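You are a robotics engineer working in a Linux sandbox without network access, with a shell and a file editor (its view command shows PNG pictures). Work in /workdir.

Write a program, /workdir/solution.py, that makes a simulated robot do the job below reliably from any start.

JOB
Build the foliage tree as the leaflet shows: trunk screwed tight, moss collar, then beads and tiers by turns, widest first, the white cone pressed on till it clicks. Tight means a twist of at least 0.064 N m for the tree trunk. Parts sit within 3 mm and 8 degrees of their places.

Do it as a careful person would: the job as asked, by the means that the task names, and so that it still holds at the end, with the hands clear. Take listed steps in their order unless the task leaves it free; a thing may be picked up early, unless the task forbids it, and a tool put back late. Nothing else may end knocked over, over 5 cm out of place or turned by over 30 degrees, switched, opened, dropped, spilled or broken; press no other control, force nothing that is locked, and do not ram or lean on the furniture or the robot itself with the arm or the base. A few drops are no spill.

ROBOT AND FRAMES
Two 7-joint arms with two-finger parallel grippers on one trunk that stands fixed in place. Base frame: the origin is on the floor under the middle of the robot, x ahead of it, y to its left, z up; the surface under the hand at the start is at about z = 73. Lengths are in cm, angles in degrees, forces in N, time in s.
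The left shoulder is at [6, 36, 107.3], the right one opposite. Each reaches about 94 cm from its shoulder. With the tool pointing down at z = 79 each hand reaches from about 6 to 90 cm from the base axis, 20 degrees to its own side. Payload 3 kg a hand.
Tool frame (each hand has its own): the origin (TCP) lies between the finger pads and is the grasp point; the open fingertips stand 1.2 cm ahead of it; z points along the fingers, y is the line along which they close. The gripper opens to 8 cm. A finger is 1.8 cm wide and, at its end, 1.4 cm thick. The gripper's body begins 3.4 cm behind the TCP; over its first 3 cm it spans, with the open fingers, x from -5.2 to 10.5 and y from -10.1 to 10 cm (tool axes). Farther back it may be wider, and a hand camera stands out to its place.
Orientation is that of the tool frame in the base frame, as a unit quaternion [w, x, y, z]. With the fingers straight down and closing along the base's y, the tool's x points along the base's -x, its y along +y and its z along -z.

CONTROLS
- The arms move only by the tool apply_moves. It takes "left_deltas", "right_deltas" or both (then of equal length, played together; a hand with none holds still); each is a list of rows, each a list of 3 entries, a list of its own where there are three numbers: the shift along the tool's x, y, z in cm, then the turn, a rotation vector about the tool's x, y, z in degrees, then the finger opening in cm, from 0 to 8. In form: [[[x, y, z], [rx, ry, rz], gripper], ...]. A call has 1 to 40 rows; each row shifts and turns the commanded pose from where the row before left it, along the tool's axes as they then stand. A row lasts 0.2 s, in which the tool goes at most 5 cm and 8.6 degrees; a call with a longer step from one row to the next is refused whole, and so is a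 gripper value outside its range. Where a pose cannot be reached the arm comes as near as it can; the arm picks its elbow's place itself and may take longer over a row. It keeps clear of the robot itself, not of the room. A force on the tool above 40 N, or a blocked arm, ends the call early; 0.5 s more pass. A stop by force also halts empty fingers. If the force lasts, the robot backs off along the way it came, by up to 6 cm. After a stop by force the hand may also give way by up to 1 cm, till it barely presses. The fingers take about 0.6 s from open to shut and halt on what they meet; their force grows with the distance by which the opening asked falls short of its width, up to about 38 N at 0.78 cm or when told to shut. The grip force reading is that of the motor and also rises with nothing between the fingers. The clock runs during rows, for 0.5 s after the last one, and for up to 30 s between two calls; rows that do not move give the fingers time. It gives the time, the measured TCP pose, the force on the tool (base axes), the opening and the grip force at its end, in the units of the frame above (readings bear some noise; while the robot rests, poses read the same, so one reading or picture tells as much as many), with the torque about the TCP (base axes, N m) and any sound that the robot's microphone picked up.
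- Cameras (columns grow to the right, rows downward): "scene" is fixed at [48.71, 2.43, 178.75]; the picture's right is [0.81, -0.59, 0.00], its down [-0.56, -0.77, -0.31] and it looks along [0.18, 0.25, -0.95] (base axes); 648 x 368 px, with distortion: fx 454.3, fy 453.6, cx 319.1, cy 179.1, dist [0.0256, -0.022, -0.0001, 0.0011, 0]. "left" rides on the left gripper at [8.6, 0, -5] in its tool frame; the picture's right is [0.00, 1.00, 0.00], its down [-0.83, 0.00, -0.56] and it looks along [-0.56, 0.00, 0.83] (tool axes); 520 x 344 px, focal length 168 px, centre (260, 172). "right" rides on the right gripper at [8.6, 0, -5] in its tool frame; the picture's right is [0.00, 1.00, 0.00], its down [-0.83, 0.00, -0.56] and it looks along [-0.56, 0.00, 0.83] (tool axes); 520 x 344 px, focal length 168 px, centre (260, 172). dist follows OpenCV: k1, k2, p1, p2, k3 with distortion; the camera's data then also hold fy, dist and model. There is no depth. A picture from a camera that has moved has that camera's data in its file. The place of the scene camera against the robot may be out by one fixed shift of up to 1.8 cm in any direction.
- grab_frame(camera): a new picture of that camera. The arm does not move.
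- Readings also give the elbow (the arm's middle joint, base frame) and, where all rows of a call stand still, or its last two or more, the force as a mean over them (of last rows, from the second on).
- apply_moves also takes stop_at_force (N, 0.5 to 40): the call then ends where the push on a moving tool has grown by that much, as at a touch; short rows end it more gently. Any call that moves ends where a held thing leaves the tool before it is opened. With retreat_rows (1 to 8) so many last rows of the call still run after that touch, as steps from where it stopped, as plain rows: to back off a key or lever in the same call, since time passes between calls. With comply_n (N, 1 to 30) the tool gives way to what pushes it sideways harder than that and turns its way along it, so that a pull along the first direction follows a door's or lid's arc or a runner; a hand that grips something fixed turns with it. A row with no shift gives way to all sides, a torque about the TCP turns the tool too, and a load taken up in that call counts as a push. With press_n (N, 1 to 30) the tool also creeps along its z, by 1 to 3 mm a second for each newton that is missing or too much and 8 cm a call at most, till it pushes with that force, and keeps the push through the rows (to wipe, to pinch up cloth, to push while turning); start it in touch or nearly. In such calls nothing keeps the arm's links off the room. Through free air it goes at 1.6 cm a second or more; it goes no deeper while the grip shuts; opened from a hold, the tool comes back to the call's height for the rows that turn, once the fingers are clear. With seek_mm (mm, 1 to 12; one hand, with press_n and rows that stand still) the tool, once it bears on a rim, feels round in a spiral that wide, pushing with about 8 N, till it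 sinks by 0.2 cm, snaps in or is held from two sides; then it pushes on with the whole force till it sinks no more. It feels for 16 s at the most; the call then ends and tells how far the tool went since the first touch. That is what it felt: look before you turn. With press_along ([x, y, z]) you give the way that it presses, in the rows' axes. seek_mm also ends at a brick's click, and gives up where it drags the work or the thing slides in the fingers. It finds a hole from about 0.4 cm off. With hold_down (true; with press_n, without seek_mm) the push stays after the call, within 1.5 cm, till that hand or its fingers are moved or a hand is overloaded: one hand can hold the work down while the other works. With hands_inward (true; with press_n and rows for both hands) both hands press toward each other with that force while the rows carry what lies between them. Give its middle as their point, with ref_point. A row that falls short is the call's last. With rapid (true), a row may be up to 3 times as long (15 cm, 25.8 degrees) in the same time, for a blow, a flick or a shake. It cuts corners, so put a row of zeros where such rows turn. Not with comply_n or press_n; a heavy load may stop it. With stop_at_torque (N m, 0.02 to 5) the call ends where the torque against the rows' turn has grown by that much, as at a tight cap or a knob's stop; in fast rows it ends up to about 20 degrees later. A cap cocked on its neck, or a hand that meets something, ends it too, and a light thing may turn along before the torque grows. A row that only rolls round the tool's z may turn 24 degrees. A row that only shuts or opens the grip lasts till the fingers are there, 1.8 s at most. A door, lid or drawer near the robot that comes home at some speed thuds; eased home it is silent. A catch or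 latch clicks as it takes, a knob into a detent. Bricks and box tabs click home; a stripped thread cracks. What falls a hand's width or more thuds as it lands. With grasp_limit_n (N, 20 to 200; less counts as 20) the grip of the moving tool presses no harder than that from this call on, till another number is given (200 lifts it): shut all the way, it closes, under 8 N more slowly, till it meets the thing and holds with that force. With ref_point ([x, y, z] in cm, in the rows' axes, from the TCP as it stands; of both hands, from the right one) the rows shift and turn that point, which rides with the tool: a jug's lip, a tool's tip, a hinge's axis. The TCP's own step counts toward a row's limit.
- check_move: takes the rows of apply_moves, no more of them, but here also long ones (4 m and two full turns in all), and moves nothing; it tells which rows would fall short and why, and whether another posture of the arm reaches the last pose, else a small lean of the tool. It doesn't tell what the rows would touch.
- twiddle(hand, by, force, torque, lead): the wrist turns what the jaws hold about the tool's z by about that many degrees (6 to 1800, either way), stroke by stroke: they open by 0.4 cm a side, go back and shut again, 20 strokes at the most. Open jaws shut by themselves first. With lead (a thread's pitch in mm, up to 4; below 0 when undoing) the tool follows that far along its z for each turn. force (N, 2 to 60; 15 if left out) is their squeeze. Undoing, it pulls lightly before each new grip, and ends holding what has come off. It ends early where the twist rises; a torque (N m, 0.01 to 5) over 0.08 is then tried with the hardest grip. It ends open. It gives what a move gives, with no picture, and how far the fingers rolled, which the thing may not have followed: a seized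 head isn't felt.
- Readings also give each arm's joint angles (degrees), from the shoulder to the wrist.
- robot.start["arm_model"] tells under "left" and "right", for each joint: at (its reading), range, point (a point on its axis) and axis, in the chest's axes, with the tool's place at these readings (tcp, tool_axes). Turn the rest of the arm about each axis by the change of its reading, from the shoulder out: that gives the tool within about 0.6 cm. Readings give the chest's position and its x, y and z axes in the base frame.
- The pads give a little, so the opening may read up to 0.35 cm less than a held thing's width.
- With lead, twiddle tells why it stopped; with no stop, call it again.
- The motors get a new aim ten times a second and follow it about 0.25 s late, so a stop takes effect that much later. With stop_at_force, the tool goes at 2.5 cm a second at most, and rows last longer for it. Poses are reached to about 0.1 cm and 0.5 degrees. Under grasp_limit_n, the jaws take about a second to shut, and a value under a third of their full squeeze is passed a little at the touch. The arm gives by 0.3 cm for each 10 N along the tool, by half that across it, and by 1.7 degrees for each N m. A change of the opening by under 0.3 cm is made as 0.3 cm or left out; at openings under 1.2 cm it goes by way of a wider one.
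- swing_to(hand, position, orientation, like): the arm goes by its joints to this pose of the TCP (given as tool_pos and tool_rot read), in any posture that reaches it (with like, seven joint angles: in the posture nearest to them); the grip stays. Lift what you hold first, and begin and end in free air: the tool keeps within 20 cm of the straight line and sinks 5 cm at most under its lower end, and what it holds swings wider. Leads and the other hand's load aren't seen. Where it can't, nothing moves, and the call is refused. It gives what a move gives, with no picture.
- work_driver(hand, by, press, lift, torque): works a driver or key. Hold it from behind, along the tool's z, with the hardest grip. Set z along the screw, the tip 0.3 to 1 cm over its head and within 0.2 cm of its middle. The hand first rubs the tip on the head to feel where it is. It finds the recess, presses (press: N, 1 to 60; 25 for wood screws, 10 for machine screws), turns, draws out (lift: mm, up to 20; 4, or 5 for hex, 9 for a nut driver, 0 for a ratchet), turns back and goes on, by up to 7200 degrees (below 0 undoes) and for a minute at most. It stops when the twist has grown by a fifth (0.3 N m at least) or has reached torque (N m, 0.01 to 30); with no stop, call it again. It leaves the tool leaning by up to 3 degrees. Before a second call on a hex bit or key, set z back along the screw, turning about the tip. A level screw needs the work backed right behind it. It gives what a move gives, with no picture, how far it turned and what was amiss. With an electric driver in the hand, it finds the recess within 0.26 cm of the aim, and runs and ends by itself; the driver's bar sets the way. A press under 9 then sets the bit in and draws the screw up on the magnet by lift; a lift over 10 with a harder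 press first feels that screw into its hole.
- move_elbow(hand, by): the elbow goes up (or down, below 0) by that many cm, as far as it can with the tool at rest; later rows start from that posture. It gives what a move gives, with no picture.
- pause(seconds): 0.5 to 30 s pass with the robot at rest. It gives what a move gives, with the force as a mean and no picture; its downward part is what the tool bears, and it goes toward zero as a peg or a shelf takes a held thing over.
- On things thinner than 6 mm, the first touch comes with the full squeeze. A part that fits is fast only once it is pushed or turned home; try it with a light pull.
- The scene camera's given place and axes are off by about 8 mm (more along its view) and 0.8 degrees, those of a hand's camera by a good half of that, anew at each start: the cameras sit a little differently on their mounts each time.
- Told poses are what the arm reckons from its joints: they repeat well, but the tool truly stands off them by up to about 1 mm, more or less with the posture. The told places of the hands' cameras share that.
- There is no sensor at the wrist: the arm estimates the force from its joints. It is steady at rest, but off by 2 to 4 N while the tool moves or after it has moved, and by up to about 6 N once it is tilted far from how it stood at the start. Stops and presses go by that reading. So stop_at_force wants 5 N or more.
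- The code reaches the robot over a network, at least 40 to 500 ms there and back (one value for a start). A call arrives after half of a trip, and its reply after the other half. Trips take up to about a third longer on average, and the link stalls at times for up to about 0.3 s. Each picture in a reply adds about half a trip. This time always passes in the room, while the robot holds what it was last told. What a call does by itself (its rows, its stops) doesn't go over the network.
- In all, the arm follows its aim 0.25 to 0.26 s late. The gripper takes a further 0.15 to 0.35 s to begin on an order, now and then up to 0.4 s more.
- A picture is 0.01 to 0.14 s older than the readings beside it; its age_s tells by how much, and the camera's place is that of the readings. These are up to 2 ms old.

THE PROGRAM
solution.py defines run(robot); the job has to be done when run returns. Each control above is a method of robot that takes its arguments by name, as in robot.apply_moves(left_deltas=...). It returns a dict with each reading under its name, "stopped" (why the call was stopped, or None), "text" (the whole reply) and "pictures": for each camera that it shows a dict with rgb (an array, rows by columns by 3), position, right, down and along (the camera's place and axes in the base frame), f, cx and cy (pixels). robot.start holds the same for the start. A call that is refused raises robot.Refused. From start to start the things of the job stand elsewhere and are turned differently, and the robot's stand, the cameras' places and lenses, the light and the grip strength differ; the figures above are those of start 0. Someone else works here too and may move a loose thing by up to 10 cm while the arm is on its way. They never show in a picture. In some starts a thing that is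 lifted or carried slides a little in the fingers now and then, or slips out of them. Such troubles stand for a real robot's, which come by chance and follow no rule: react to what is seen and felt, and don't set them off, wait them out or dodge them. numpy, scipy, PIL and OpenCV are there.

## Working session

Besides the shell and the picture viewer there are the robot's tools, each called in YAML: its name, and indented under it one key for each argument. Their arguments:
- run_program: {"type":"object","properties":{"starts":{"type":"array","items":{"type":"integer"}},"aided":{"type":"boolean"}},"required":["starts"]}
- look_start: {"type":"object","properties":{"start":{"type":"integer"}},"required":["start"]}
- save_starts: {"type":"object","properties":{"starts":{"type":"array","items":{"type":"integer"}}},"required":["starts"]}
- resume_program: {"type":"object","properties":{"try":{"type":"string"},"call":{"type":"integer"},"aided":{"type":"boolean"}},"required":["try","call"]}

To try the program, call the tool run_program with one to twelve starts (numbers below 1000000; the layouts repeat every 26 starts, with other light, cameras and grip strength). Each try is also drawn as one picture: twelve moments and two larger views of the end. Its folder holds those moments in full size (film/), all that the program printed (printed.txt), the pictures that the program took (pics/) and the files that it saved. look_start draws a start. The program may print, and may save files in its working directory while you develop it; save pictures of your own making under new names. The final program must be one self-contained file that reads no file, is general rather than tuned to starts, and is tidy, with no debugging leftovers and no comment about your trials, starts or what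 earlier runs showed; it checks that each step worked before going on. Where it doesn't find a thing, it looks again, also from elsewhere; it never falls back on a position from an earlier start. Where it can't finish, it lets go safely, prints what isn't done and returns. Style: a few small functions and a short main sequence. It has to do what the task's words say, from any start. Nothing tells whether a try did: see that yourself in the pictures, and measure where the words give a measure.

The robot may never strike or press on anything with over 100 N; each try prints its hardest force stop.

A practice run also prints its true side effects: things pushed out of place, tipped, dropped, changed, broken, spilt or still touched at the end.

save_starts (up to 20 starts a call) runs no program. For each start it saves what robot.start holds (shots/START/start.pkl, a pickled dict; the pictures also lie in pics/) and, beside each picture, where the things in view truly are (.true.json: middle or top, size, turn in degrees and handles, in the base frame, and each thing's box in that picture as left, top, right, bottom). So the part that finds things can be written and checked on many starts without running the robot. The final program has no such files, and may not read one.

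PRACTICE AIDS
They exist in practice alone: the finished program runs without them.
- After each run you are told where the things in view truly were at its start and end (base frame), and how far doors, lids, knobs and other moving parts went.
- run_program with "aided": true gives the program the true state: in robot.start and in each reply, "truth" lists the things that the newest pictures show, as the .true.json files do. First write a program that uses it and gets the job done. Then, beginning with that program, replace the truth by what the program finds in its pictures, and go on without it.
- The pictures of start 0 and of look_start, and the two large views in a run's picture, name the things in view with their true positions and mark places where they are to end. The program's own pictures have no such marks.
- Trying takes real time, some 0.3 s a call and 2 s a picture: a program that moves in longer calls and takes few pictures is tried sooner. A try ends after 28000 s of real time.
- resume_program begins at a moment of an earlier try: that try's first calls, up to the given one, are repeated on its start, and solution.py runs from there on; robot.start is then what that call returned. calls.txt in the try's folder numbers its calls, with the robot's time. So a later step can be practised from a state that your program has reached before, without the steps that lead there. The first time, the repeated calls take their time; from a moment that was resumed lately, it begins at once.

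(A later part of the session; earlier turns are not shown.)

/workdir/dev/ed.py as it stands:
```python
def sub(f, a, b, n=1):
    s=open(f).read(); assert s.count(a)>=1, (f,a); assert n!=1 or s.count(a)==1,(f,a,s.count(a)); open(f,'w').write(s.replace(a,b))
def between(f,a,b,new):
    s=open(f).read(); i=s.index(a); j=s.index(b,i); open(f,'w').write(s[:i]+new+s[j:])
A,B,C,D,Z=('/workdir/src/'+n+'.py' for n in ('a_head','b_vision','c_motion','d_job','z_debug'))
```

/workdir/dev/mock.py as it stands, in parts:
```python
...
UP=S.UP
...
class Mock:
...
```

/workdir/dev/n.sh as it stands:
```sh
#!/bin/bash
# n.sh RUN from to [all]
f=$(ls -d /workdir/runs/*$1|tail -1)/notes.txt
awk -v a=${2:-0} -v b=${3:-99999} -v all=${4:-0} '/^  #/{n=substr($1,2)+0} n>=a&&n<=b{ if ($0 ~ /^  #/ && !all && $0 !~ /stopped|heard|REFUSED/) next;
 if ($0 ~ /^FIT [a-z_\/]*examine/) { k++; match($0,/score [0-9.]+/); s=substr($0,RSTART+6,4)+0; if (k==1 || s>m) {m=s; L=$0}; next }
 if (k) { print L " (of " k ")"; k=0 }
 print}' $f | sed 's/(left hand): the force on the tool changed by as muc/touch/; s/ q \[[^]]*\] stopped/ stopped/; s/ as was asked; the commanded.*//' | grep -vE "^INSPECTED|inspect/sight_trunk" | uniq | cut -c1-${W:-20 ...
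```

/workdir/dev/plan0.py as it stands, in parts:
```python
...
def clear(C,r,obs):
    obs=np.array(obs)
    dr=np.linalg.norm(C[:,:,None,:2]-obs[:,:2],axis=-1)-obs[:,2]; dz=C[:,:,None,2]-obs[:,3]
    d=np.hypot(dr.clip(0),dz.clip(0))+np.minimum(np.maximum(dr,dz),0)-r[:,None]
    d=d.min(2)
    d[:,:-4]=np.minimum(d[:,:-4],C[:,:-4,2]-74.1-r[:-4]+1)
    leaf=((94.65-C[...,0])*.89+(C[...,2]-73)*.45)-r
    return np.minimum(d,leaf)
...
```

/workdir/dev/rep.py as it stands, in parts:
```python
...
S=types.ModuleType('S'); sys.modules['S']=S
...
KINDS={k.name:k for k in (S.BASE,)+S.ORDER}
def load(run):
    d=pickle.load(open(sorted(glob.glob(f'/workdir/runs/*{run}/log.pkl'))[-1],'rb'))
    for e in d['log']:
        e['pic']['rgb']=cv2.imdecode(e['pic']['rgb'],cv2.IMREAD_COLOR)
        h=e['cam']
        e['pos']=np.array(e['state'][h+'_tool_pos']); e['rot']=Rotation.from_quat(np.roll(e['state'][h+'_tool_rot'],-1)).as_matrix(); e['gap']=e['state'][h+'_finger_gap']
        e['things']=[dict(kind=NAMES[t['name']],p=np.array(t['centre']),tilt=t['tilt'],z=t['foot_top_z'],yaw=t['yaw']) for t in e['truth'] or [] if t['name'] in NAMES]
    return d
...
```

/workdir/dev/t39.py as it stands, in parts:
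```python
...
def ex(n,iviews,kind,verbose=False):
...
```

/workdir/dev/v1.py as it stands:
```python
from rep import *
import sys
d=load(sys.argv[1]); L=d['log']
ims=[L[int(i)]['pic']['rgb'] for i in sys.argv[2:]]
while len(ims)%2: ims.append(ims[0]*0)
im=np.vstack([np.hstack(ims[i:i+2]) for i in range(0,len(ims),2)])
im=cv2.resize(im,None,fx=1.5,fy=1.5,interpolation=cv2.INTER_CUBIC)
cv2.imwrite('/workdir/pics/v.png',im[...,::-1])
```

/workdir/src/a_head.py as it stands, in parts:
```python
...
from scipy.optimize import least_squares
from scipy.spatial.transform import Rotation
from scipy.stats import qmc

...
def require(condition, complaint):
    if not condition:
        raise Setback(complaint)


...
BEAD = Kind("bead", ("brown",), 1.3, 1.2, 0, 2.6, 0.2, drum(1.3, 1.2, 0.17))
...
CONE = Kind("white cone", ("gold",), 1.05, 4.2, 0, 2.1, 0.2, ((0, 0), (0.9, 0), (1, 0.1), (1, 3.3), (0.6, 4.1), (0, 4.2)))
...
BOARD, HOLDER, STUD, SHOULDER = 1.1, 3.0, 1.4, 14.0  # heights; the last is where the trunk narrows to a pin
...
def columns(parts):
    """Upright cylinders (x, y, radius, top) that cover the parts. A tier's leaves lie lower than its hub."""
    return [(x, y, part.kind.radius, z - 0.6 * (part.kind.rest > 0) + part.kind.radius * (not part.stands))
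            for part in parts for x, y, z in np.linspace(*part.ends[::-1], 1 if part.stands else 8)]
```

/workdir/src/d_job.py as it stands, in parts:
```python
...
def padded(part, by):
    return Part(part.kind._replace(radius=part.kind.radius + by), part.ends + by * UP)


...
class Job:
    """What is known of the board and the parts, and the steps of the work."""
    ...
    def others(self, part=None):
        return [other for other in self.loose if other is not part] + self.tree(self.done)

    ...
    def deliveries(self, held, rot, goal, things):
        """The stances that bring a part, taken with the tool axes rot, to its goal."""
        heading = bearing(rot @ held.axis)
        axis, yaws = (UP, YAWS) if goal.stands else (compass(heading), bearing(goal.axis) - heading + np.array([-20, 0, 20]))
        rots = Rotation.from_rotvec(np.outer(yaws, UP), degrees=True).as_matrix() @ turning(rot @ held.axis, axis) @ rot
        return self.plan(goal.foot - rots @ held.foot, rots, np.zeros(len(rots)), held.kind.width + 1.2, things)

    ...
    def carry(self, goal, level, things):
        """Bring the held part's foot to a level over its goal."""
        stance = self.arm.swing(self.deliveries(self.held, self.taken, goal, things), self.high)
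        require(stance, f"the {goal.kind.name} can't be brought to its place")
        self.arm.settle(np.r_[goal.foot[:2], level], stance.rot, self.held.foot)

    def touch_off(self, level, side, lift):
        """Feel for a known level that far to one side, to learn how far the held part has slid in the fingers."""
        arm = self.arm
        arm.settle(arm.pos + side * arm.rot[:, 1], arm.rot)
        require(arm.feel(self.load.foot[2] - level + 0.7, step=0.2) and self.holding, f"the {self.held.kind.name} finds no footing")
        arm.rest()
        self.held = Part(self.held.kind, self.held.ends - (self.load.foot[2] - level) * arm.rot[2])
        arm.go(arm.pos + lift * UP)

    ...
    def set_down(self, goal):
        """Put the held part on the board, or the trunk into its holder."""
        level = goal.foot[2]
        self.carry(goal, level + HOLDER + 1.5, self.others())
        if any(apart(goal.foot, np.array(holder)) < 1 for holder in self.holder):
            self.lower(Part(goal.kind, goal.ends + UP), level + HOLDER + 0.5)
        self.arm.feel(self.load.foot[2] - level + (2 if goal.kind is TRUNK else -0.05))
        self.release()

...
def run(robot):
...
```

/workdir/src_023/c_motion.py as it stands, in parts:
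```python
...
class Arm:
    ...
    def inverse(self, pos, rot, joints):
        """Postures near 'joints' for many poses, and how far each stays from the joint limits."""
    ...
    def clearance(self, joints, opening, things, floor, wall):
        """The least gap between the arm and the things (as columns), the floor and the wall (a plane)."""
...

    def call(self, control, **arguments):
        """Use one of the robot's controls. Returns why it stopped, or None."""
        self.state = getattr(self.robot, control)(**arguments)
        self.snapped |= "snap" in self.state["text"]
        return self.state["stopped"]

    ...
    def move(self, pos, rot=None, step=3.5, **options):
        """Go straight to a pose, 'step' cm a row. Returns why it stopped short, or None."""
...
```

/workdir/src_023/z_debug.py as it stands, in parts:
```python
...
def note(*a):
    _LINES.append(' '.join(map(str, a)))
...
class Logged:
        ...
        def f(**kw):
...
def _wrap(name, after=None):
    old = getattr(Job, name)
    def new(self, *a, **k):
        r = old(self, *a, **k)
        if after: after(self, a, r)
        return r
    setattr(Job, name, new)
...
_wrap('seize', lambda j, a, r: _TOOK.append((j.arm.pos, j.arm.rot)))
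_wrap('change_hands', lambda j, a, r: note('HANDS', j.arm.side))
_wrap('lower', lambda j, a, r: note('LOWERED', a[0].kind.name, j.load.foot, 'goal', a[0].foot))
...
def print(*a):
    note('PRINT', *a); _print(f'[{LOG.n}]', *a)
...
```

```bash
cd /workdir/dev; W=230 ./n.sh 023_start249 150 520 | grep -v "^FIT take" | head -70
```

```text
FIT survey/find_trunk trunk pic32 score 0.59 foot [67.64 15.98 74.15] moved [-0.13 -0.02  0.  ] axis [0. 0. 1.] err [-0.06 -0.02] top 0.15 tilt 0
SURVEY done=0 pic32 base(67.8,27.8):0.85 trunk(67.8,16.0):0.57 widest ti(82.5,57.5):0.54 wide tier(83.5,-2.8):0.62 middle ti(81.5,11.5):0.52 narrow ti(79.3,42.5):0.49 narrowest(69.3,50.0):0.67 moss coll(67.3,40.0):0.86 bead(64.0,7
FIT examine trunk pic34 score 0.69 foot [67.64 16.05 74.15] moved [0.   0.07 0.  ] axis [0. 0. 1.] err [-0.06  0.05] top 0.15 tilt 0 (of 1)
EXAMINED trunk [67.64 16.05 74.15] [0. 0. 1.] err [-0.06  0.05] top 0.15 tilt 0
SWING fetch/take room 11.8 z [ 0.  0. -1.] y [ 0.59 -0.81  0.  ] q [  18.   19.   -0.   99.   -0.   62. -126.]
FIT fetch/take trunk pic35 score 0.82 foot [67.35 15.84 74.15] moved [-0.3  -0.21  0.  ] axis [0. 0. 1.] err [-0.35 -0.16] top 0.15 tilt 0
SWING fetch/stand_trunk/carry room 15.6 z [-0. -0. -1.] y [ 0.59 -0.81  0.  ] q [   7.   15.    0.  105.    0.   60. -136.]
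  #178 387s apply ch/stand_trunk/touch_off [69.62, 25.45, 94.12] gap 1.47 F [-2.2, 1.4, 0.6] stopped in row 3 touchh
TOUCHED trunk slid 3.43 [69.52 25.33 80.32]
FIT fetch/stand_trunk trunk pic36 score 0.37 foot [68.63 25.21 80.31] moved [-0.89 -0.12  0.02] axis [0.07 0.02 1.  ] err [-0.05 -0.87] top -1.23 tilt 8
FIT fetch/stand_trunk base pic36 score 0.53 foot [67.53 27.44 74.15] moved [-0.24 -0.31  0.  ] axis [0. 0. 1.] err [-0.17 -0.06] top -1.35 tilt 0
PRINT Setback: the trunk sits badly in the fingers
SWING recover/set_down/carry room 15.1 z [-0. -0. -1.] y [ 0.41 -0.91  0.  ] q [  18.   19.    0.   99.    0.   62. -138.]
  #193 409s apply recover/set_down/lower [67.32, 15.91, 91.94] gap 1.47 F [-2.5, 1.0, 0.1] stopped in row 15 touch
  #196 412s apply recover/set_down/lower [67.56, 15.79, 91.95] gap 1.47 F [-2.3, 1.8, 2.1] stopped in row 4 touchh
  #199 416s apply recover/set_down/lower [67.43, 16.01, 91.98] gap 1.47 F [-3.1, 0.9, 0.1] stopped in row 6 touchh
  #202 420s apply recover/set_down/lower [67.37, 15.92, 91.97] gap 1.45 F [-3.6, 0.5, 0.4] stopped in row 5 touchh
  #207 426s apply recover/set_down/lower [67.3, 15.77, 91.95] gap 1.45 F [-2.2, 3.1, 0.3] stopped in row 6 touchh
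  #212 432s apply recover/set_down/lower [67.4, 15.76, 91.96] gap 1.45 F [-3.6, 1.2, -0.6] stopped in row 5 touchh
  #215 435s apply recover/set_down/lower [67.45, 15.66, 91.98] gap 1.45 F [-0.9, 1.9, 1.4] stopped in row 4 touchh
  #220 441s apply recover/set_down/lower [67.73, 15.8, 91.96] gap 1.45 F [-2.0, 0.3, -0.1] stopped in row 6 touchh
  #225 447s apply recover/set_down/lower [67.74, 16.13, 91.99] gap 1.45 F [-3.7, 1.2, 0.5] stopped in row 5 touchh
  #230 453s apply recover/set_down/lower [67.53, 16.14, 91.98] gap 1.45 F [-3.9, 1.9, -0.1] stopped in row 5 touchh
  #235 459s apply recover/set_down/lower [67.27, 16.08, 92.0] gap 1.45 F [-4.0, 1.6, 2.2] stopped in row 4 touchh
  #238 462s apply recover/set_down/lower [67.06, 15.91, 92.01] gap 1.45 F [-3.6, 0.8, 2.9] stopped in row 4 touchh
  #241 466s apply recover/set_down/lower [67.08, 15.8, 92.0] gap 1.45 F [-3.6, 0.4, -0.1] stopped in row 5 touchh
  #246 472s apply recover/set_down/lower [67.29, 15.63, 91.98] gap 1.45 F [-4.1, 1.4, 0.6] stopped in row 6 touchh
  #251 478s apply recover/set_down/lower [67.47, 15.42, 91.99] gap 1.45 F [-1.8, -0.3, 1.1] stopped in row 6 touchh
  #256 484s apply recover/set_down/lower [67.7, 15.53, 91.96] gap 1.45 F [-4.4, 0.5, 1.5] stopped in row 4 touchh
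  #257 485s apply recover [67.7, 15.56, 91.96] gap 1.45 F [-1.3, 1.3, 0.7] stopped in row 2 touchh
FIT survey/find_trunk trunk pic39 score 0.31 foot [73.88 26.44 74.15] moved [-0.14 -0.06  0.  ] axis [0. 0. 1.] err [-4.32  0.04] top 13.35 tilt 90
FIT survey/find_trunk trunk pic39 score 0.54 foot [71.13 23.5  75.17] moved [-0.06  1.05 -0.98] axis [ 0.92  0.39 -0.01] err [-0.08  0.09] top -0.83 tilt 90
SURVEY done=0 pic39 base(67.8,27.8):0.80 trunk(74.0,26.5):0.15 trunk(81.8,27.8):0.12 trunk(82.0,28.0):0.22 trunk(78.3,26.8):0.39 trunk(77.8,26.2):0.43 trunk(78.0,26.5):0.23 trunk(73.3,13.8):0.14 trunk(79.8,24.0):0.15 trunk(66.5,13
FIT examine trunk pic41 score 0.50 foot [71.4  23.47 75.  ] moved [ 0.27 -0.03 -0.18] axis [0.92 0.4  0.01] err [0.17 0.11] top -0.79 tilt 90 (of 3)
EXAMINED trunk [71.4  23.47 74.95] [0.92 0.4  0.  ] err [0.17 0.11] top -1.05 tilt 90
SWING fetch/relocate/take room 3.8 z [ 0.  0. -1.] y [ 0.4  -0.92  0.  ] q [   6.   45.   -0.   58.    0.   78. -150.]
FIT fetch/relocate/take trunk pic42 score 0.50 foot [71.34 23.46 74.95] moved [-0.06 -0.01  0.  ] axis [0.92 0.4  0.  ] err [0.1 0.1] top -1.05 tilt 90
SWING fetch/relocate/set_down/carry room 6.5 z [ 0.67  0.75 -0.  ] y [ 0.75 -0.67 -0.  ] q [ 65.  51. -25.  75. -70.  86. -59.]
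  #290 559s apply fetch/relocate/set_down [68.17, -3.46, 84.6] gap 1.47 F [-5.6, 0.5, 1.6] stopped in row 24 touch
FIT survey/find_trunk trunk pic45 score 0.25 foot [70.2   2.11 74.15] moved [0.68 1.11 0.  ] axis [0. 0. 1.] err [4.   7.31] top 13.45 tilt 90
FIT survey/find_trunk trunk pic45 score 0.62 foot [61.23 -9.72 75.55] moved [-0.15  0.6  -0.6 ] axis [ 0.72  0.69 -0.07] err [0.51 0.72] top -0.35 tilt 90
SURVEY done=0 pic45 base(67.8,27.8):0.85 trunk(69.5,1.0):0.19 trunk(71.0,18.2):0.13 trunk(65.5,8.8):0.12 trunk(60.0,-8.5):0.13 trunk(60.8,-8.8):0.21 trunk(66.3,-4.5):0.50 trunk(66.3,-4.5):0.64 trunk(69.3,-0.2):0.38 trunk(71.3,3.0)
FIT examine trunk pic47 score 0.56 foot [71.35  0.36 74.82] moved [-0.84 -0.41  0.26] axis [-0.68 -0.73  0.03] err [-0.02 -0.01] top -0.59 tilt 90 (of 3)
EXAMINED trunk [71.35  0.36 74.95] [-0.68 -0.73  0.  ] err [-0.02 -0.01] top -0.95 tilt 90
SWING fetch/relocate/take room 5.5 z [ 0.  0. -1.] y [ 0.73 -0.68  0.  ] q [ 38.  34.  -0.  75.  -0.  71. -94.]
FIT fetch/relocate/take trunk pic48 score 0.54 foot [70.92 -0.1  74.95] moved [-0.43 -0.46  0.  ] axis [-0.68 -0.73  0.  ] err [-0.45 -0.47] top -0.95 tilt 90
SWING fetch/relocate/set_down/carry room 1.2 z [ 0.08 -1.    0.  ] y [ 1.    0.08 -0.  ] q [ -30.   56.   66.  101.   70.   39. -134.]
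  #325 635s apply fetch/relocate/set_down [68.66, -2.34, 87.53] gap 1.47 F [-3.4, 4.9, 2.9] stopped in row 17 touch
FIT survey/find_trunk trunk pic51 score 0.65 foot [68.67 -3.19 74.15] moved [-0.1  -0.69  0.  ] axis [0. 0. 1.] err [-0.03 -0.09] top 0.15 tilt 0
SURVEY done=0 pic51 base(67.8,27.8):0.85 trunk(68.8,-2.5):0.72 widest ti(82.5,57.5):0.54 wide tier(83.5,-2.8):0.64 middle ti(81.5,11.8):0.48 narrow ti(79.3,42.5):0.50 narrowest(69.3,50.0):0.66 moss coll(67.0,40.2):0.86 bead(64.0,7
FIT examine trunk pic53 score 0.65 foot [68.64 -3.09 74.15] moved [-0.03  0.11  0.  ] axis [0. 0. 1.] err [-0.06  0.01] top 0.15 tilt 0 (of 1)
EXAMINED trunk [68.64 -3.09 74.15] [0. 0. 1.] err [-0.06  0.01] top 0.15 tilt 0
SWING fetch/take room 14.5 z [ 0.  0. -1.] y [-0.21 -0.98  0.  ] q [  32.   38.   -0.   69.   -0.   73. -160.]
FIT fetch/take trunk pic54 score 0.78 foot [68.58 -3.04 74.15] moved [-0.06  0.05  0.  ] axis [0. 0. 1.] err [-0.12  0.06] top 0.15 tilt 0
SWING fetch/stand_trunk/carry room 15.7 z [-0.01  0.   -1.  ] y [-0. -1.  0.] q [   8.   15.    0.  105.    0.   61. -172.]
  #360 702s apply ch/stand_trunk/touch_off [67.77, 24.73, 90.76] gap 1.51 F [-2.1, 1.0, 0.5] stopped in row 20 touch
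TOUCHED trunk slid 0.02 [67.8  24.72 80.4 ]
FIT fetch/stand_trunk trunk pic55 score 0.77 foot [67.74 24.69 80.36] moved [-0.02 -0.02  0.  ] axis [0. 0. 1.] err [-0.14  0.  ] top 0.06 tilt 0
FIT fetch/stand_trunk base pic55 score 0.49 foot [67.53 27.57 74.15] moved [-0.24 -0.18  0.  ] axis [0. 0. 1.] err [-0.17  0.07] top -1.35 tilt 0
  #367 712s apply fetch/stand_trunk/lower [67.51, 27.52, 91.16] gap 1.51 F [-2.0, 0.7, 1.6] stopped in row 10 touch
LOWERED trunk [67.48 27.52 78.55] goal [67.53 27.57 78.15]
FIT survey/find_trunk trunk pic58 score 0.71 foot [67.62 27.54 78.45] moved [-0.15  0.04  0.  ] axis [0. 0. 1.] err [0.02 0.04] top -0.05 tilt 0
SURVEY done=0 pic58 base(67.8,27.8):0.80 trunk(67.8,27.5):0.62 widest ti(82.8,57.5):0.53 wide tier(83.5,-2.8):0.65 middle ti(81.5,11.5):0.45 narrow ti(79.3,42.8):0.50 narrowest(69.3,50.0):0.64 moss coll(67.0,40.0):0.85 bead(77.0,1
FIT screw_trunk/sight_trunk trunk pic60 score 0.70 foot [67.51 27.53 78.15] moved [-0.26 -0.22  0.  ] axis [0. 0. 1.] err [-0.09  0.03] top -0.35 tilt 0
SWING screw_trunk/straddle room 16.1 z [ 0.  0. -1.] y [ 0. -1.  0.] q [   8.   14.    0.  105.   -0.   60. -172.]
  #393 842s twidd screw_trunk [67.65, 27.5, 90.86] gap 2.54 F [-4.4, 0.1, -1.8] q [-9, 25, 18, 111, -10, 46, -110] fingers rolled: 137.0 | strokes: 3 | stopped: the twist at the wrist rose to the torque asked for
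SURVEY done=1 pic65 base(67.8,27.8):0.80 widest ti(82.8,57.5):0.54 wide tier(83.3,-2.5):0.64 middle ti(81.5,11.8):0.50 narrow ti(79.5,42.5):0.50 narrowest(69.3,50.0):0.63 moss coll(67.0,40.0):0.86 bead(64.0,7.8):0.67 bead(72.3,3.0
FIT examine moss collar pic67 score 0.88 foot [67.2  40.01 74.15] moved [0.18 0.01 0.  ] axis [0. 0. 1.] err [-0.    0.01] top 0.05 tilt 0 (of 1)
EXAMINED moss collar [67.2  40.01 74.15] [0. 0. 1.] err [-0.    0.01] top 0.05 tilt 0
SWING fetch/take room 3.3 z [ 0.11 -0.33 -0.94] y [-0.95 -0.31  0.  ] q [ -4.  12.  -5. 111.  25.  57.  86.]
```

```bash
cd /workdir/dev; cat > t55.py <<'EOF'
from t39 import *
for n,lo in (('023_start249',85),('022_start226',100)):
    d=load(n); seen=0
    for i in sorted({f['pic'] for f in d['fits'] if 'examine' in f['tag'] and 'tier' in f['kind'] and f['pic']>lo})[:7]:
        k=[f['kind'] for f in d['fits'] if f['pic']==i and 'examine' in f['tag']][0]
        ex(n,i,KINDS[k],False)
EOF
timeout 280 python t55.py; timeout 290 python t39.py
```

```text
023_start249 91 widest tier leans True found [73.1  34.42 75.75] [0. 0. 1.] err [ 0.7   0.32 -2.05] tilt 22 0.2s
023_start249 99 widest tier leans True found [72.17 35.39 75.75] [0. 0. 1.] err [ 1.17  0.19 -2.05] tilt 22 0.2s
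023_start249 106 widest tier leans True found [69.04 36.5  77.05] [0.08 0.19 0.98] err [ 0.14  0.9  -0.85] tilt 22 0.2s
023_start249 113 widest tier leans True found [70.36 37.21 76.89] [0.03 0.21 0.98] err [ 0.86  0.01 -0.51] tilt 18 0.2s
023_start249 120 widest tier leans True found [69.42 37.39 77.98] [0.06 0.3  0.95] err [-0.08  0.19  0.58] tilt 18 0.2s
023_start249 128 widest tier leans True found [69.59 37.38 77.81] [0.05 0.3  0.95] err [0.09 0.18 0.41] tilt 18 0.2s
023_start249 135 widest tier leans True found [69.5  37.35 77.95] [0.04 0.3  0.95] err [0.   0.15 0.55] tilt 18 0.2s
022_start226 104 wide tier leans False found [83.78 -3.5  75.14] [0. 0. 1.] err [-0.02 -0.    0.24] tilt 0 0.0s
022_start226 112 wide tier leans True found [83.56  4.62 76.3 ] [ 0.04 -0.12  0.99] err [ 0.06 -0.08  0.2 ] tilt 11 0.2s
022_start226 120 wide tier leans True found [82.54  3.87 75.99] [ 0.01 -0.12  0.99] err [ 0.04 -0.03  0.19] tilt 8 0.2s
022_start226 128 wide tier leans True found [82.57  3.91 75.93] [ 0.01 -0.12  0.99] err [-0.03  0.01  0.13] tilt 8 0.2s
022_start226 136 wide tier leans True found [82.79  3.86 76.04] [ 0.01 -0.12  0.99] err [ 0.09 -0.04  0.24] tilt 8 0.2s
022_start226 144 wide tier leans True found [83.2   2.54 75.88] [0. 0. 1.] err [-0.   -0.06  0.08] tilt 8 0.2s
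022_start226 152 wide tier leans True found [83.68  1.41 75.64] [ 0.03 -0.12  0.99] err [0.08 0.01 0.24] tilt 4 0.2s
022_start117 137 white cone leans False found [70.85 56.18 75.09] [ 0.4  -0.92  0.  ] err [ 0.05  0.08 -0.01] tilt 90 1.6s
022_start117 145 white cone leans False found [70.75 56.2  75.09] [ 0.47 -0.88  0.  ] err [-0.05  0.1  -0.01] tilt 90 1.5s
022_start5 23 white cone leans False found [83.21 33.26 75.19] [-0.43  0.9   0.  ] err [-0.09  0.06  0.09] tilt 95 1.6s
022_start5 29 white cone leans False found [83.36 33.08 75.19] [-0.46  0.89  0.  ] err [ 0.06 -0.02  0.09] tilt 90 1.8s
022_start219 151 white cone leans True found [72.97 17.89 75.1 ] [0.93 0.37 0.  ] err [-0.03  0.09  0.  ] tilt 90 1.6s
022_start219 165 white cone leans True found [73.01 17.88 75.1 ] [0.94 0.35 0.  ] err [0.01 0.08 0.  ] tilt 90 1.6s
022_start226 120 wide tier leans True found [82.54  3.87 75.99] [ 0.01 -0.12  0.99] err [ 0.04 -0.03  0.19] tilt 8 0.2s
022_start226 128 wide tier leans True found [82.57  3.91 75.93] [ 0.01 -0.12  0.99] err [-0.03  0.01  0.13] tilt 8 0.2s
018_start4 53 bead leans True found [77.   14.53 74.7 ] [0. 0. 1.] err [-0.   -0.07 -0.5 ] tilt 25 0.5s
018_start4 81 bead leans True found [76.98 14.56 74.7 ] [0. 0. 1.] err [-0.02 -0.04 -0.4 ] tilt 25 0.5s
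018_start115 118 narrow tier leans True found [81.46 41.5  76.11] [-0.33  0.12  0.94] err [ 1.76 -1.2   1.21] tilt 0 0.2s
018_start115 134 narrow tier leans True found [80.41 41.4  75.88] [0. 0. 1.] err [ 0.61 -1.4   0.98] tilt 0 0.2s
```

```bash
cd /workdir/dev; cat > t56.py <<'EOF'
from t39 import *
for i in (118,134): ex('018_start115',i,KINDS['narrow tier'],True)
for i in (91,106,113,120): ex('023_start249',i,KINDS['widest tier'],True)
d=load('018_start115'); L=d['log']
print([(t['kind'],t['p'],t['tilt']) for t in L[118]['things']])
EOF
python t56.py; python v1.py 018_start115 116 117 118 134
```

```text
018_start115 118 narrow tier leans True found [81.46 41.5  76.11] [-0.33  0.12  0.94] err [ 1.76 -1.2   1.21] tilt 0 0.1s
      0.63 [79.9  42.56 75.1 ] [0. 0. 1.] err [ 0.2  -0.14  0.2 ]
      0.73 [81.46 41.5  76.11] [-0.33  0.12  0.94] err [ 1.76 -1.2   1.21]
      0.73 [81.35 41.68 75.71] [-0.17  0.06  0.98] err [ 1.65 -1.02  0.81]
      0.69 [81.07 41.81 75.4 ] [0. 0. 1.] err [ 1.37 -0.89  0.5 ]
      0.65 [79.85 42.62 74.92] [0. 0. 1.] err [ 0.15 -0.08  0.02]
018_start115 134 narrow tier leans True found [80.41 41.4  75.88] [0. 0. 1.] err [ 0.61 -1.4   0.98] tilt 0 0.2s
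      0.66 [80.5  41.83 75.1 ] [0. 0. 1.] err [ 0.7  -0.97  0.2 ]
      0.71 [80.41 41.4  75.88] [0. 0. 1.] err [ 0.61 -1.4   0.98]
      0.70 [80.76 40.83 76.24] [-0.12  0.13  0.98] err [ 0.96 -1.97  1.34]
      0.69 [80.77 40.87 76.59] [-0.24  0.25  0.94] err [ 0.97 -1.93  1.69]
      0.68 [80.58 42.17 74.41] [0. 0. 1.] err [ 0.78 -0.63 -0.49]
023_start249 91 widest tier leans True found [73.1  34.42 75.75] [0. 0. 1.] err [ 0.7   0.32 -2.05] tilt 22 0.2s
      0.55 [73.05 34.38 75.75] [0. 0. 1.] err [ 0.65  0.28 -2.05]
      0.56 [73.1  34.42 75.6 ] [0. 0. 1.] err [ 0.7   0.32 -2.2 ]
      0.53 [73.47 34.17 76.66] [0. 0. 1.] err [ 1.07  0.07 -1.14]
      0.53 [73.42 34.03 76.82] [0.07 0.08 0.99] err [ 1.02 -0.07 -0.98]
      0.53 [73.52 33.69 77.47] [0.14 0.15 0.98] err [ 1.12 -0.41 -0.33]
023_start249 106 widest tier leans True found [69.04 36.5  77.05] [0.08 0.19 0.98] err [ 0.14  0.9  -0.85] tilt 22 0.2s
      0.51 [70.33 35.6  75.75] [0. 0. 1.] err [ 1.43 -0.   -2.15]
      0.53 [69.04 36.5  77.05] [0.08 0.19 0.98] err [ 0.14  0.9  -0.85]
      0.50 [70.65 35.98 76.55] [0.04 0.1  0.99] err [ 1.75  0.38 -1.35]
      0.50 [70.98 35.51 78.1 ] [0.11 0.28 0.95] err [ 2.08 -0.09  0.2 ]
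      0.50 [70.33 35.62 75.7 ] [0. 0. 1.] err [ 1.43  0.02 -2.2 ]
023_start249 113 widest tier leans True found [70.36 37.21 76.89] [0.03 0.21 0.98] err [ 0.86  0.01 -0.51] tilt 18 0.2s
      0.42 [68.03 36.78 75.75] [0. 0. 1.] err [-1.47 -0.42 -1.65]
      0.59 [70.36 37.21 76.89] [0.03 0.21 0.98] err [ 0.86  0.01 -0.51]
      0.56 [70.61 37.34 76.52] [0.02 0.1  0.99] err [ 1.11  0.14 -0.88]
      0.54 [70.68 37.41 76.23] [0. 0. 1.] err [ 1.18  0.21 -1.17]
      0.52 [71.17 38.13 79.  ] [0.06 0.39 0.92] err [1.67 0.93 1.6 ]
023_start249 120 widest tier leans True found [69.42 37.39 77.98] [0.06 0.3  0.95] err [-0.08  0.19  0.58] tilt 18 0.2s
      0.45 [70.33 37.19 75.75] [0. 0. 1.] err [ 0.83 -0.01 -1.65]
      0.62 [69.42 37.39 77.98] [0.06 0.3  0.95] err [-0.08  0.19  0.58]
      0.56 [69.83 37.38 77.46] [0.04 0.2  0.98] err [0.33 0.18 0.06]
      0.54 [69.84 37.53 77.48] [0. 0. 1.] err [0.34 0.33 0.08]
      0.54 [69.68 37.49 77.65] [0. 0. 1.] err [0.18 0.29 0.25]
[('moss collar', array([67.6, 27.4, 78.6]), 0), ('bead', array([81. , 41.8, 76.1]), 28), ('widest tier', array([67.6, 27.4, 80.5]), 0), ('bead', array([67.6, 27.4, 87.4]), 0), ('wide tier', array([67.6, 27.4, 83.4]), 0), ('bead', array([67.7, 27.4, 82.3]), 0), ('middle tier', array([67.6, 27.4, 85.7]), 0), ('bead', array([67.6, 27.4, 79.7]), 0), ('narrow tier', array([79.7, 42.7, 74.9]), 0), ('bead', array([67.6, 27.5, 84.8]), 0), ('narrowest tier', array([69.2, 50. , 75.2]), 0), ('trunk', array([67.6, 27.4, 85.7]), 0), ('white cone', array([64.5, -2.2, 75.1]), 90), ('base', array([67.6, 27.4, 76.8]), 0)]
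```

View /workdir/pics/v.png

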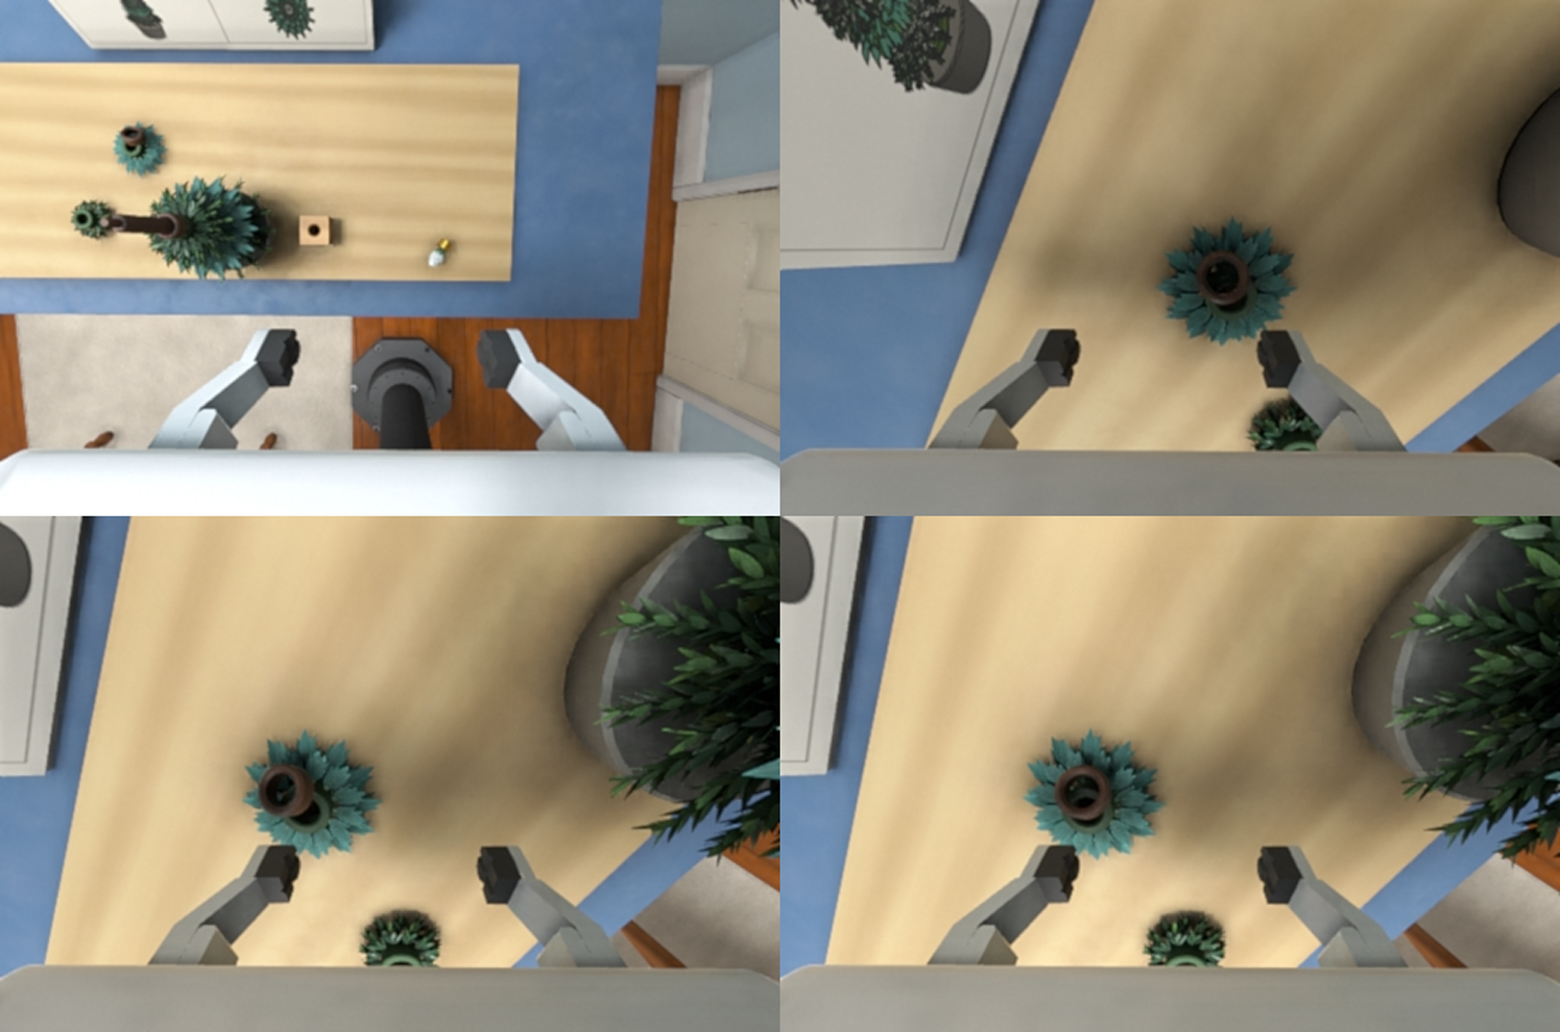

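```bash
cd /workdir/dev; cat > e51.py <<'EOF'
from ed import *
sub(A,'import Rotation\n','import Rotation, Slerp\n')
sub(C,'''    def call(self, control''','''    def has_way(self, stance, level, *room):
        """Whether the tool can go straight, at that level, to over the stance and down to it."""
        way = np.r_[np.linspace([*self.pos[:2], level], [*stance.pos[:2], level], 16), [stance.pos]]
        rots = Slerp([0, 15], Rotation.from_matrix([self.rot, stance.rot]))(np.arange(17).clip(0, 15)).as_matrix()
        joints, spare = self.inverse(way, rots, np.tile(self.joints, (17, 1)))
        return spare.min() > 10 and np.abs(np.diff(joints, axis=0)).max() < 20 and self.clearance(joints, self.gap, *room).min() > 1

    def call(self, control''')
sub(D,'''    def touch_off(self''','''    def glide(self, goal):
        """Carry the held part low over the board to over its goal, so that it can't fall far. False if no way is clear."""
        arm, room = self.arm, self.holder + columns([padded(part, 2) for part in self.others()])
        stances = sorted(self.deliveries(self.held, self.taken, goal, self.others()), key=lambda stance: -np.sum(stance.rot * arm.rot))
        for rise, stance in product((5, 9), stances[:24]):
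            level = stance.pos[2] + rise
            if level > arm.pos[2] + 3 and arm.has_way(stance, level, room, self.floor, self.wall):
                arm.rise(level)
                require(not arm.move(np.r_[stance.pos[:2], level], stance.rot, stop_at_force=20), arm.state["stopped"])
                return True
        return False

    def touch_off(self''')
sub(D,'''        self.carry(goal, level + HOLDER + 1.5, self.others())
''','''        if goal.kind not in (BEAD, CONE) or not self.glide(goal):
            self.carry(goal, level + HOLDER + 1.5, self.others())
''')
sub(Z,"_wrap('change_hands'","_wrap('glide', lambda j, a, r: note('GLIDE', a[0].kind.name, r, j.arm.pos, j.arm.joints))\n_wrap('change_hands'")
EOF
python e51.py
cat > m9.py <<'EOF'
from mock import *
for st in (1,4,7):
    m=Mock(st)
    f0=S.Job.glide
    def g(j,goal):
        t=time.time(); q=j.arm.joints; r=f0(j,goal); print(goal.kind.name,j.source.foot,'->',goal.foot,r,j.arm.pos,q.round(),j.arm.joints.round(),'%.1f'%(time.time()-t)); return r
    S.Job.glide=g
    S.run(m); print(m.n,m.worst); S.Job.glide=f0
EOF
timeout 550 python m9.py
```

```text
white cone [85.45 30.52 74.1 ] -> [68.26 59.99 74.1 ] False [85.45 30.51 75.64] [   6.   67.   -2.   61.   -2.   42. -162.] [   6.   67.   -2.   61.   -2.   42. -162.] 0.3
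bead [79.69 27.49 74.1 ] -> [65.26  4.49 74.1 ] False [79.69 27.49 75.64] [ 3. 65.  4. 60.  4. 62. 39.] [ 3. 65.  4. 60.  4. 62. 39.] 0.3
bead [79.68 21.72 74.1 ] -> [69.76 -3.01 74.1 ] False [79.69 21.72 75.64] [ 22.  70. -18.  54.  13.  66. -40.] [ 22.  70. -18.  54.  13.  66. -40.] 0.3
The tree is built.
800 11.794584085291667
white cone [85.45 30.51 74.1 ] -> [68.24 60.   74.1 ] False [85.45 30.51 75.64] [   6.   67.   -2.   61.   -2.   42. -162.] [   6.   67.   -2.   61.   -2.   42. -162.] 0.3
bead [79.71 27.49 74.1 ] -> [65.24  4.5  74.1 ] False [79.71 27.49 75.64] [ 3. 66.  4. 60.  4. 62. 39.] [ 3. 66.  4. 60.  4. 62. 39.] 0.3
bead [79.68 21.72 74.1 ] -> [69.74 -3.   74.1 ] False [79.68 21.71 75.64] [ 22.  70. -18.  53.  13.  66. -40.] [ 22.  70. -18.  53.  13.  66. -40.] 0.3
The tree is built.
800 11.209694340001167
white cone [85.46 30.51 74.1 ] -> [68.27 60.02 74.1 ] False [85.46 30.51 75.64] [   6.   67.   -2.   61.   -2.   42. -162.] [   6.   67.   -2.   61.   -2.   42. -162.] 0.3
bead [79.68 21.72 74.1 ] -> [65.27  4.52 74.1 ] False [79.68 21.72 75.64] [ 22.  70. -18.  54.  13.  66. -40.] [ 22.  70. -18.  54.  13.  66. -40.] 0.3
bead [79.69 27.49 74.1 ] -> [69.77 -2.98 74.1 ] False [79.69 27.49 75.64] [ 3. 65.  4. 60.  4. 62. 39.] [ 3. 65.  4. 60.  4. 62. 39.] 0.3
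The tree is built.
800 11.634491345108206
```

```bash
cd /workdir/dev; cat > m10.py <<'EOF'
from mock import *
from scipy.spatial.transform import Slerp
m=Mock(1)
class Stop(Exception): pass
cnt=[0]
def g(j,goal):
    arm=j.arm; room=j.holder+S.columns([S.padded(p,2) for p in j.others()])
    st=sorted(j.deliveries(j.held,j.taken,goal,j.others()),key=lambda s:-np.sum(s.rot*arm.rot))
    print(goal.kind.name,len(st),'z',arm.rot[:,2],'y',arm.rot[:,1])
    for rise in (5,9,13):
      for s in st[:24:4]:
        level=s.pos[2]+rise
        way=np.r_[np.linspace([*arm.pos[:2],level],[*s.pos[:2],level],16),[s.pos]]
        rots=Slerp([0,15],Rotation.from_matrix([arm.rot,s.rot]))(np.arange(17).clip(0,15)).as_matrix()
        q,sp=arm.inverse(way,rots,np.tile(arm.joints,(17,1)))
        c=arm.clearance(q,arm.gap,room,j.floor,j.wall)
        print('  ',rise,'turn %.0f'%np.degrees(Rotation.from_matrix(s.rot.T@arm.rot).magnitude()),'spare',sp.min().round(),sp.argmin(),'jump',np.abs(np.diff(q,axis=0)).max().round(),'clear',c.min().round(1),c.argmin(),c[0].round(1),q[15].round())
    cnt[0]+=1
    if cnt[0]==3: raise Stop
    return False
S.Job.glide=g
try: S.run(m)
except Stop: pass
print(m.arm.limits)
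EOF
timeout 550 python m10.py
```

```text
white cone 77 z [ 0.16  0.07 -0.98] y [ 0.41 -0.91  0.  ]
   5 turn 0 spare 35.0 15 jump 6.0 clear 0.4 16 4.0 [ -19.   40.   -1.  105.   -1.   25. -174.]
   5 turn 12 spare 38.0 0 jump 6.0 clear 1.0 16 4.0 [ -14.   40.   -5.  105.    0.   26. -162.]
   5 turn 24 spare 38.0 0 jump 6.0 clear 0.9 16 4.0 [ -10.   41.   -9.  104.    1.   27. -150.]
   5 turn 36 spare 38.0 0 jump 6.0 clear 0.9 16 4.0 [  -7.   41.  -13.  103.    3.   29. -138.]
   5 turn 48 spare 38.0 0 jump 6.0 clear 0.9 16 4.0 [  -3.   42.  -16.  102.    4.   32. -127.]
   5 turn 60 spare 38.0 0 jump 6.0 clear 0.3 16 4.0 [  -1.   43.  -19.  100.    6.   35. -115.]
   9 turn 0 spare 34.0 15 jump 11.0 clear 0.4 16 7.4 [ -18.   35.   -1.  106.   -1.   29. -175.]
   9 turn 12 spare 42.0 0 jump 11.0 clear 1.0 16 7.4 [ -14.   35.   -5.  106.    0.   29. -162.]
   9 turn 24 spare 42.0 0 jump 11.0 clear 0.9 16 7.4 [ -10.   36.  -10.  105.    1.   31. -150.]
   9 turn 36 spare 42.0 0 jump 11.0 clear 0.9 16 7.4 [  -6.   37.  -13.  104.    2.   33. -138.]
   9 turn 48 spare 42.0 0 jump 11.0 clear 0.9 16 7.4 [  -3.   38.  -17.  103.    3.   35. -126.]
   9 turn 60 spare 42.0 0 jump 10.0 clear 0.3 16 7.4 [   0.   39.  -20.  101.    5.   38. -115.]
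   13 turn 0 spare 34.0 15 jump 15.0 clear 0.4 16 9.6 [ -18.   31.   -2.  107.   -0.   33. -175.]
   13 turn 12 spare 45.0 0 jump 15.0 clear 1.0 16 9.6 [ -13.   31.   -6.  106.    0.   33. -163.]
   13 turn 24 spare 45.0 0 jump 15.0 clear 0.9 16 9.6 [  -9.   32.  -10.  105.    1.   35. -150.]
   13 turn 36 spare 45.0 0 jump 15.0 clear 0.9 16 9.6 [  -5.   33.  -14.  104.    1.   37. -138.]
   13 turn 48 spare 45.0 0 jump 15.0 clear 0.9 16 9.6 [  -2.   34.  -18.  103.    2.   39. -126.]
   13 turn 60 spare 45.0 0 jump 15.0 clear 0.3 16 9.6 [   1.   35.  -21.  101.    4.   42. -115.]
bead 65 z [-0.12  0.13 -0.98] y [0.74 0.67 0.  ]
   5 turn 0 spare 35.0 0 jump 6.0 clear -3.0 8 1.0 [ 44.  48. -18.  88.  13.  56. -26.]
   5 turn 12 spare 35.0 0 jump 6.0 clear -3.0 9 1.0 [ 43.  47. -17.  89.  10.  54. -36.]
   5 turn 12 spare 35.0 0 jump 6.0 clear -3.0 8 1.0 [ 44.  48. -19.  87.  16.  57. -16.]
   5 turn 24 spare 35.0 0 jump 5.0 clear -3.0 8 1.0 [ 44.  49. -20.  87.  19.  58.  -6.]
   5 turn 36 spare 35.0 0 jump 6.0 clear -3.7 11 1.0 [ 43.  46. -15.  92.   4.  50. -55.]
   5 turn 48 spare 35.0 0 jump 6.0 clear -4.7 12 1.0 [ 42.  45. -14.  94.   1.  47. -65.]
   9 turn 0 spare 38.0 0 jump 10.0 clear -0.7 9 1.2 [ 44.  44. -19.  88.  12.  60. -26.]
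   9 turn 12 spare 38.0 0 jump 10.0 clear -0.7 9 1.2 [ 44.  43. -18.  90.   9.  58. -36.]
   9 turn 12 spare 38.0 0 jump 9.0 clear -0.7 8 1.2 [ 44.  44. -20.  88.  15.  61. -16.]
   9 turn 24 spare 38.0 0 jump 9.0 clear -0.8 14 1.2 [ 45.  45. -21.  87.  18.  61.  -6.]
   9 turn 36 spare 38.0 0 jump 10.0 clear -1.0 3 1.2 [ 43.  41. -16.  93.   3.  53. -56.]
   9 turn 48 spare 38.0 0 jump 10.0 clear -1.3 4 1.2 [ 43.  40. -15.  95.   1.  50. -66.]
   13 turn 0 spare 37.0 0 jump 13.0 clear 0.7 16 2.3 [ 45.  40. -20.  88.  11.  63. -25.]
   13 turn 12 spare 37.0 0 jump 13.0 clear 1.2 3 2.3 [ 45.  40. -19.  89.   8.  62. -35.]
   13 turn 12 spare 37.0 0 jump 13.0 clear 0.6 16 2.3 [ 45.  41. -21.  87.  13.  64. -15.]
   13 turn 24 spare 37.0 0 jump 13.0 clear -0.7 16 2.3 [ 45.  41. -22.  87.  16.  65.  -5.]
   13 turn 36 spare 37.0 0 jump 14.0 clear -0.3 16 2.3 [ 44.  38. -17.  93.   3.  57. -56.]
   13 turn 48 spare 37.0 0 jump 14.0 clear -1.3 16 2.3 [ 43.  37. -16.  95.   0.  54. -66.]
bead 66 z [-0.14 -0.1  -0.98] y [-0.59  0.81 -0.  ]
   5 turn 0 spare 35.0 16 jump 6.0 clear -3.6 10 3.4 [25. 58.  7. 67.  4. 59. 63.]
   5 turn 12 spare 33.0 16 jump 6.0 clear -2.9 10 3.4 [25. 60.  8. 64.  1. 63. 53.]
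   5 turn 12 spare 36.0 16 jump 6.0 clear -4.5 9 3.4 [26. 57.  6. 70.  6. 56. 73.]
   5 turn 24 spare 35.0 15 jump 6.0 clear -5.0 9 3.4 [27. 55.  4. 73.  9. 52. 84.]
   5 turn 36 spare 25.0 15 jump 6.0 clear -4.8 8 3.4 [28. 54.  2. 76. 11. 49. 94.]
   5 turn 36 spare 25.0 15 jump 6.0 clear -4.8 8 3.4 [28. 54.  2. 76. 11. 49. 94.]
   9 turn 0 spare 35.0 16 jump 10.0 clear -3.3 9 3.6 [25. 55.  7. 68.  4. 62. 63.]
   9 turn 12 spare 33.0 16 jump 10.0 clear -2.6 10 3.6 [24. 56.  9. 65.  1. 66. 53.]
   9 turn 12 spare 36.0 16 jump 10.0 clear -3.6 9 3.6 [26. 53.  6. 71.  6. 59. 74.]
   9 turn 24 spare 35.0 15 jump 10.0 clear -3.6 8 3.6 [27. 51.  4. 74.  8. 55. 84.]
   9 turn 36 spare 24.0 15 jump 10.0 clear -3.6 8 3.6 [28. 50.  2. 77. 10. 52. 95.]
   9 turn 36 spare 24.0 15 jump 10.0 clear -3.6 8 3.6 [28. 50.  2. 77. 10. 52. 95.]
   13 turn 0 spare 35.0 16 jump 13.0 clear 0.4 10 5.6 [25. 51.  8. 68.  4. 66. 64.]
   13 turn 12 spare 33.0 16 jump 13.0 clear 0.4 10 5.6 [24. 53.  9. 64.  1. 69. 53.]
   13 turn 12 spare 36.0 16 jump 13.0 clear 0.4 10 5.6 [25. 50.  6. 71.  6. 62. 74.]
   13 turn 24 spare 34.0 15 jump 13.0 clear 0.4 8 5.6 [26. 48.  4. 74.  8. 59. 85.]
   13 turn 36 spare 23.0 15 jump 13.0 clear 0.4 9 5.6 [28. 47.  2. 77. 10. 55. 96.]
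   13 turn 36 spare 23.0 15 jump 13.0 clear 0.4 9 5.6 [28. 47.  2. 77. 10. 55. 96.]
[[-164.  164.]
 [ -99.   99.]
 [-164.  164.]
 [   6.  174.]
 [-164.  164.]
 [ -33.  179.]
 [-209.  119.]]
```

```bash
cd /workdir/dev; cat > e52.py <<'EOF'
from ed import *
between(C,'    def has_way','    def call(self','''    def has_way(self, pos, rot, *room):
        """Whether the tool, once at the level of a pose, can go straight to it."""
        rots = Slerp([0, 15], Rotation.from_matrix([self.rot, rot]))(range(16)).as_matrix()
        joints, spare = self.inverse(np.linspace([*self.pos[:2], pos[2]], pos, 16), rots, np.tile(self.joints, (16, 1)))
        return spare.min() > 10 and np.abs(np.diff(joints, axis=0)).max() < 20 and self.clearance(joints, self.gap, *room).min() > 1

''')
between(D,'        for rise, stance in product((5, 9)','    def touch_off','''        for rise, stance in product((5, 10, 15), stances[:24]):
            pos = stance.pos + rise * UP
            if pos[2] > arm.pos[2] + 3 and stance.room > 2 and arm.has_way(pos, stance.rot, room, self.floor, self.wall):
                arm.rise(pos[2])
                require(not arm.move(pos, stance.rot, stop_at_force=20), arm.state["stopped"])
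                return True
        return False

''')
EOF
python e52.py; sed -i 's/for st in (1,4,7)/for st in (1,4)/' m9.py; timeout 280 python m9.py; timeout 140 python mock.py d;  timeout 140 python mock.py t
```

```text
white cone [85.45 30.52 74.1 ] -> [68.26 59.99 74.1 ] True [68.26 59.99 80.64] [   6.   67.   -2.   61.   -2.   42. -162.] [ -23.   39.    1.  107.    2.   24. -191.] 0.0
bead [79.68 21.72 74.1 ] -> [65.26  4.49 74.1 ] True [65.26  4.49 90.64] [ 22.  70. -18.  54.  13.  66. -40.] [ 45.  39. -20.  88.  10.  65. -25.] 0.2
bead [79.68 27.49 74.1 ] -> [69.76 -3.01 74.1 ] True [69.76 -3.01 90.64] [ 3. 65.  4. 60.  4. 62. 39.] [24. 50.  8. 67.  3. 68. 64.] 0.3
The tree is built.
796 13.650946766927067
white cone [85.45 30.51 74.1 ] -> [68.24 60.   74.1 ] True [68.24 60.   80.64] [   6.   67.   -2.   61.   -2.   42. -162.] [ -23.   39.    1.  107.    2.   24. -191.] 0.0
bead [79.74 27.51 74.1 ] -> [65.24  4.5  74.1 ] False [79.73 27.5  75.73] [   0.   54.    6.   91.  -21.   16. -157.] [   0.   54.    6.   91.  -21.   16. -157.] 0.3
bead [79.68 21.72 74.1 ] -> [69.74 -3.   74.1 ] True [69.74 -3.01 90.64] [ 22.  70. -18.  53.  13.  66. -40.] [ 42.  56. -17.  57.   9.  77. -32.] 0.3
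The tree is built.
797 11.364239088942288
Setback: left the tool
examined bead [66.17 60.56 75.4 ] [-0.36 -0.93  0.  ]
Setback: the bead has gone from its place
Setback: the bead has gone from its place
Setback: the bead finds no footing
Setback: the bead finds no footing
examined bead [65.45 63.56 75.4 ] [ 0.11 -0.99  0.  ]
Setback: left the tool
examined white cone [63.96 -4.77 75.15] [0.93 0.36 0.  ]
The tree is built.
1139 ['moss collar', 'bead', 'widest tier', 'bead', 'wide tier', 'bead', 'middle tier', 'bead', 'narrow tier', 'bead', 'narrowest tier', 'white cone'] True -14.155341037826759 70.30866360664368
Setback: left the tool
Setback: left the tool
examined trunk [70.13  9.66 74.41] [0.51 0.86 0.02]
examined bead [66.21 60.54 75.4 ] [-0.36 -0.93  0.  ]
Setback: the bead has gone from its place
Setback: the bead has gone from its place
Setback: the bead finds no footing
examined bead [65.32 63.48 75.4 ] [ 0.18 -0.98  0.  ]
Setback: left the tool
examined white cone [63.96 -4.75 75.15] [0.93 0.35 0.  ]
The tree is built.
1153 ['moss collar', 'bead', 'widest tier', 'bead', 'wide tier', 'bead', 'middle tier', 'bead', 'narrow tier', 'bead', 'narrowest tier', 'white cone'] True -14.15542470136927 67.59843230247498
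```

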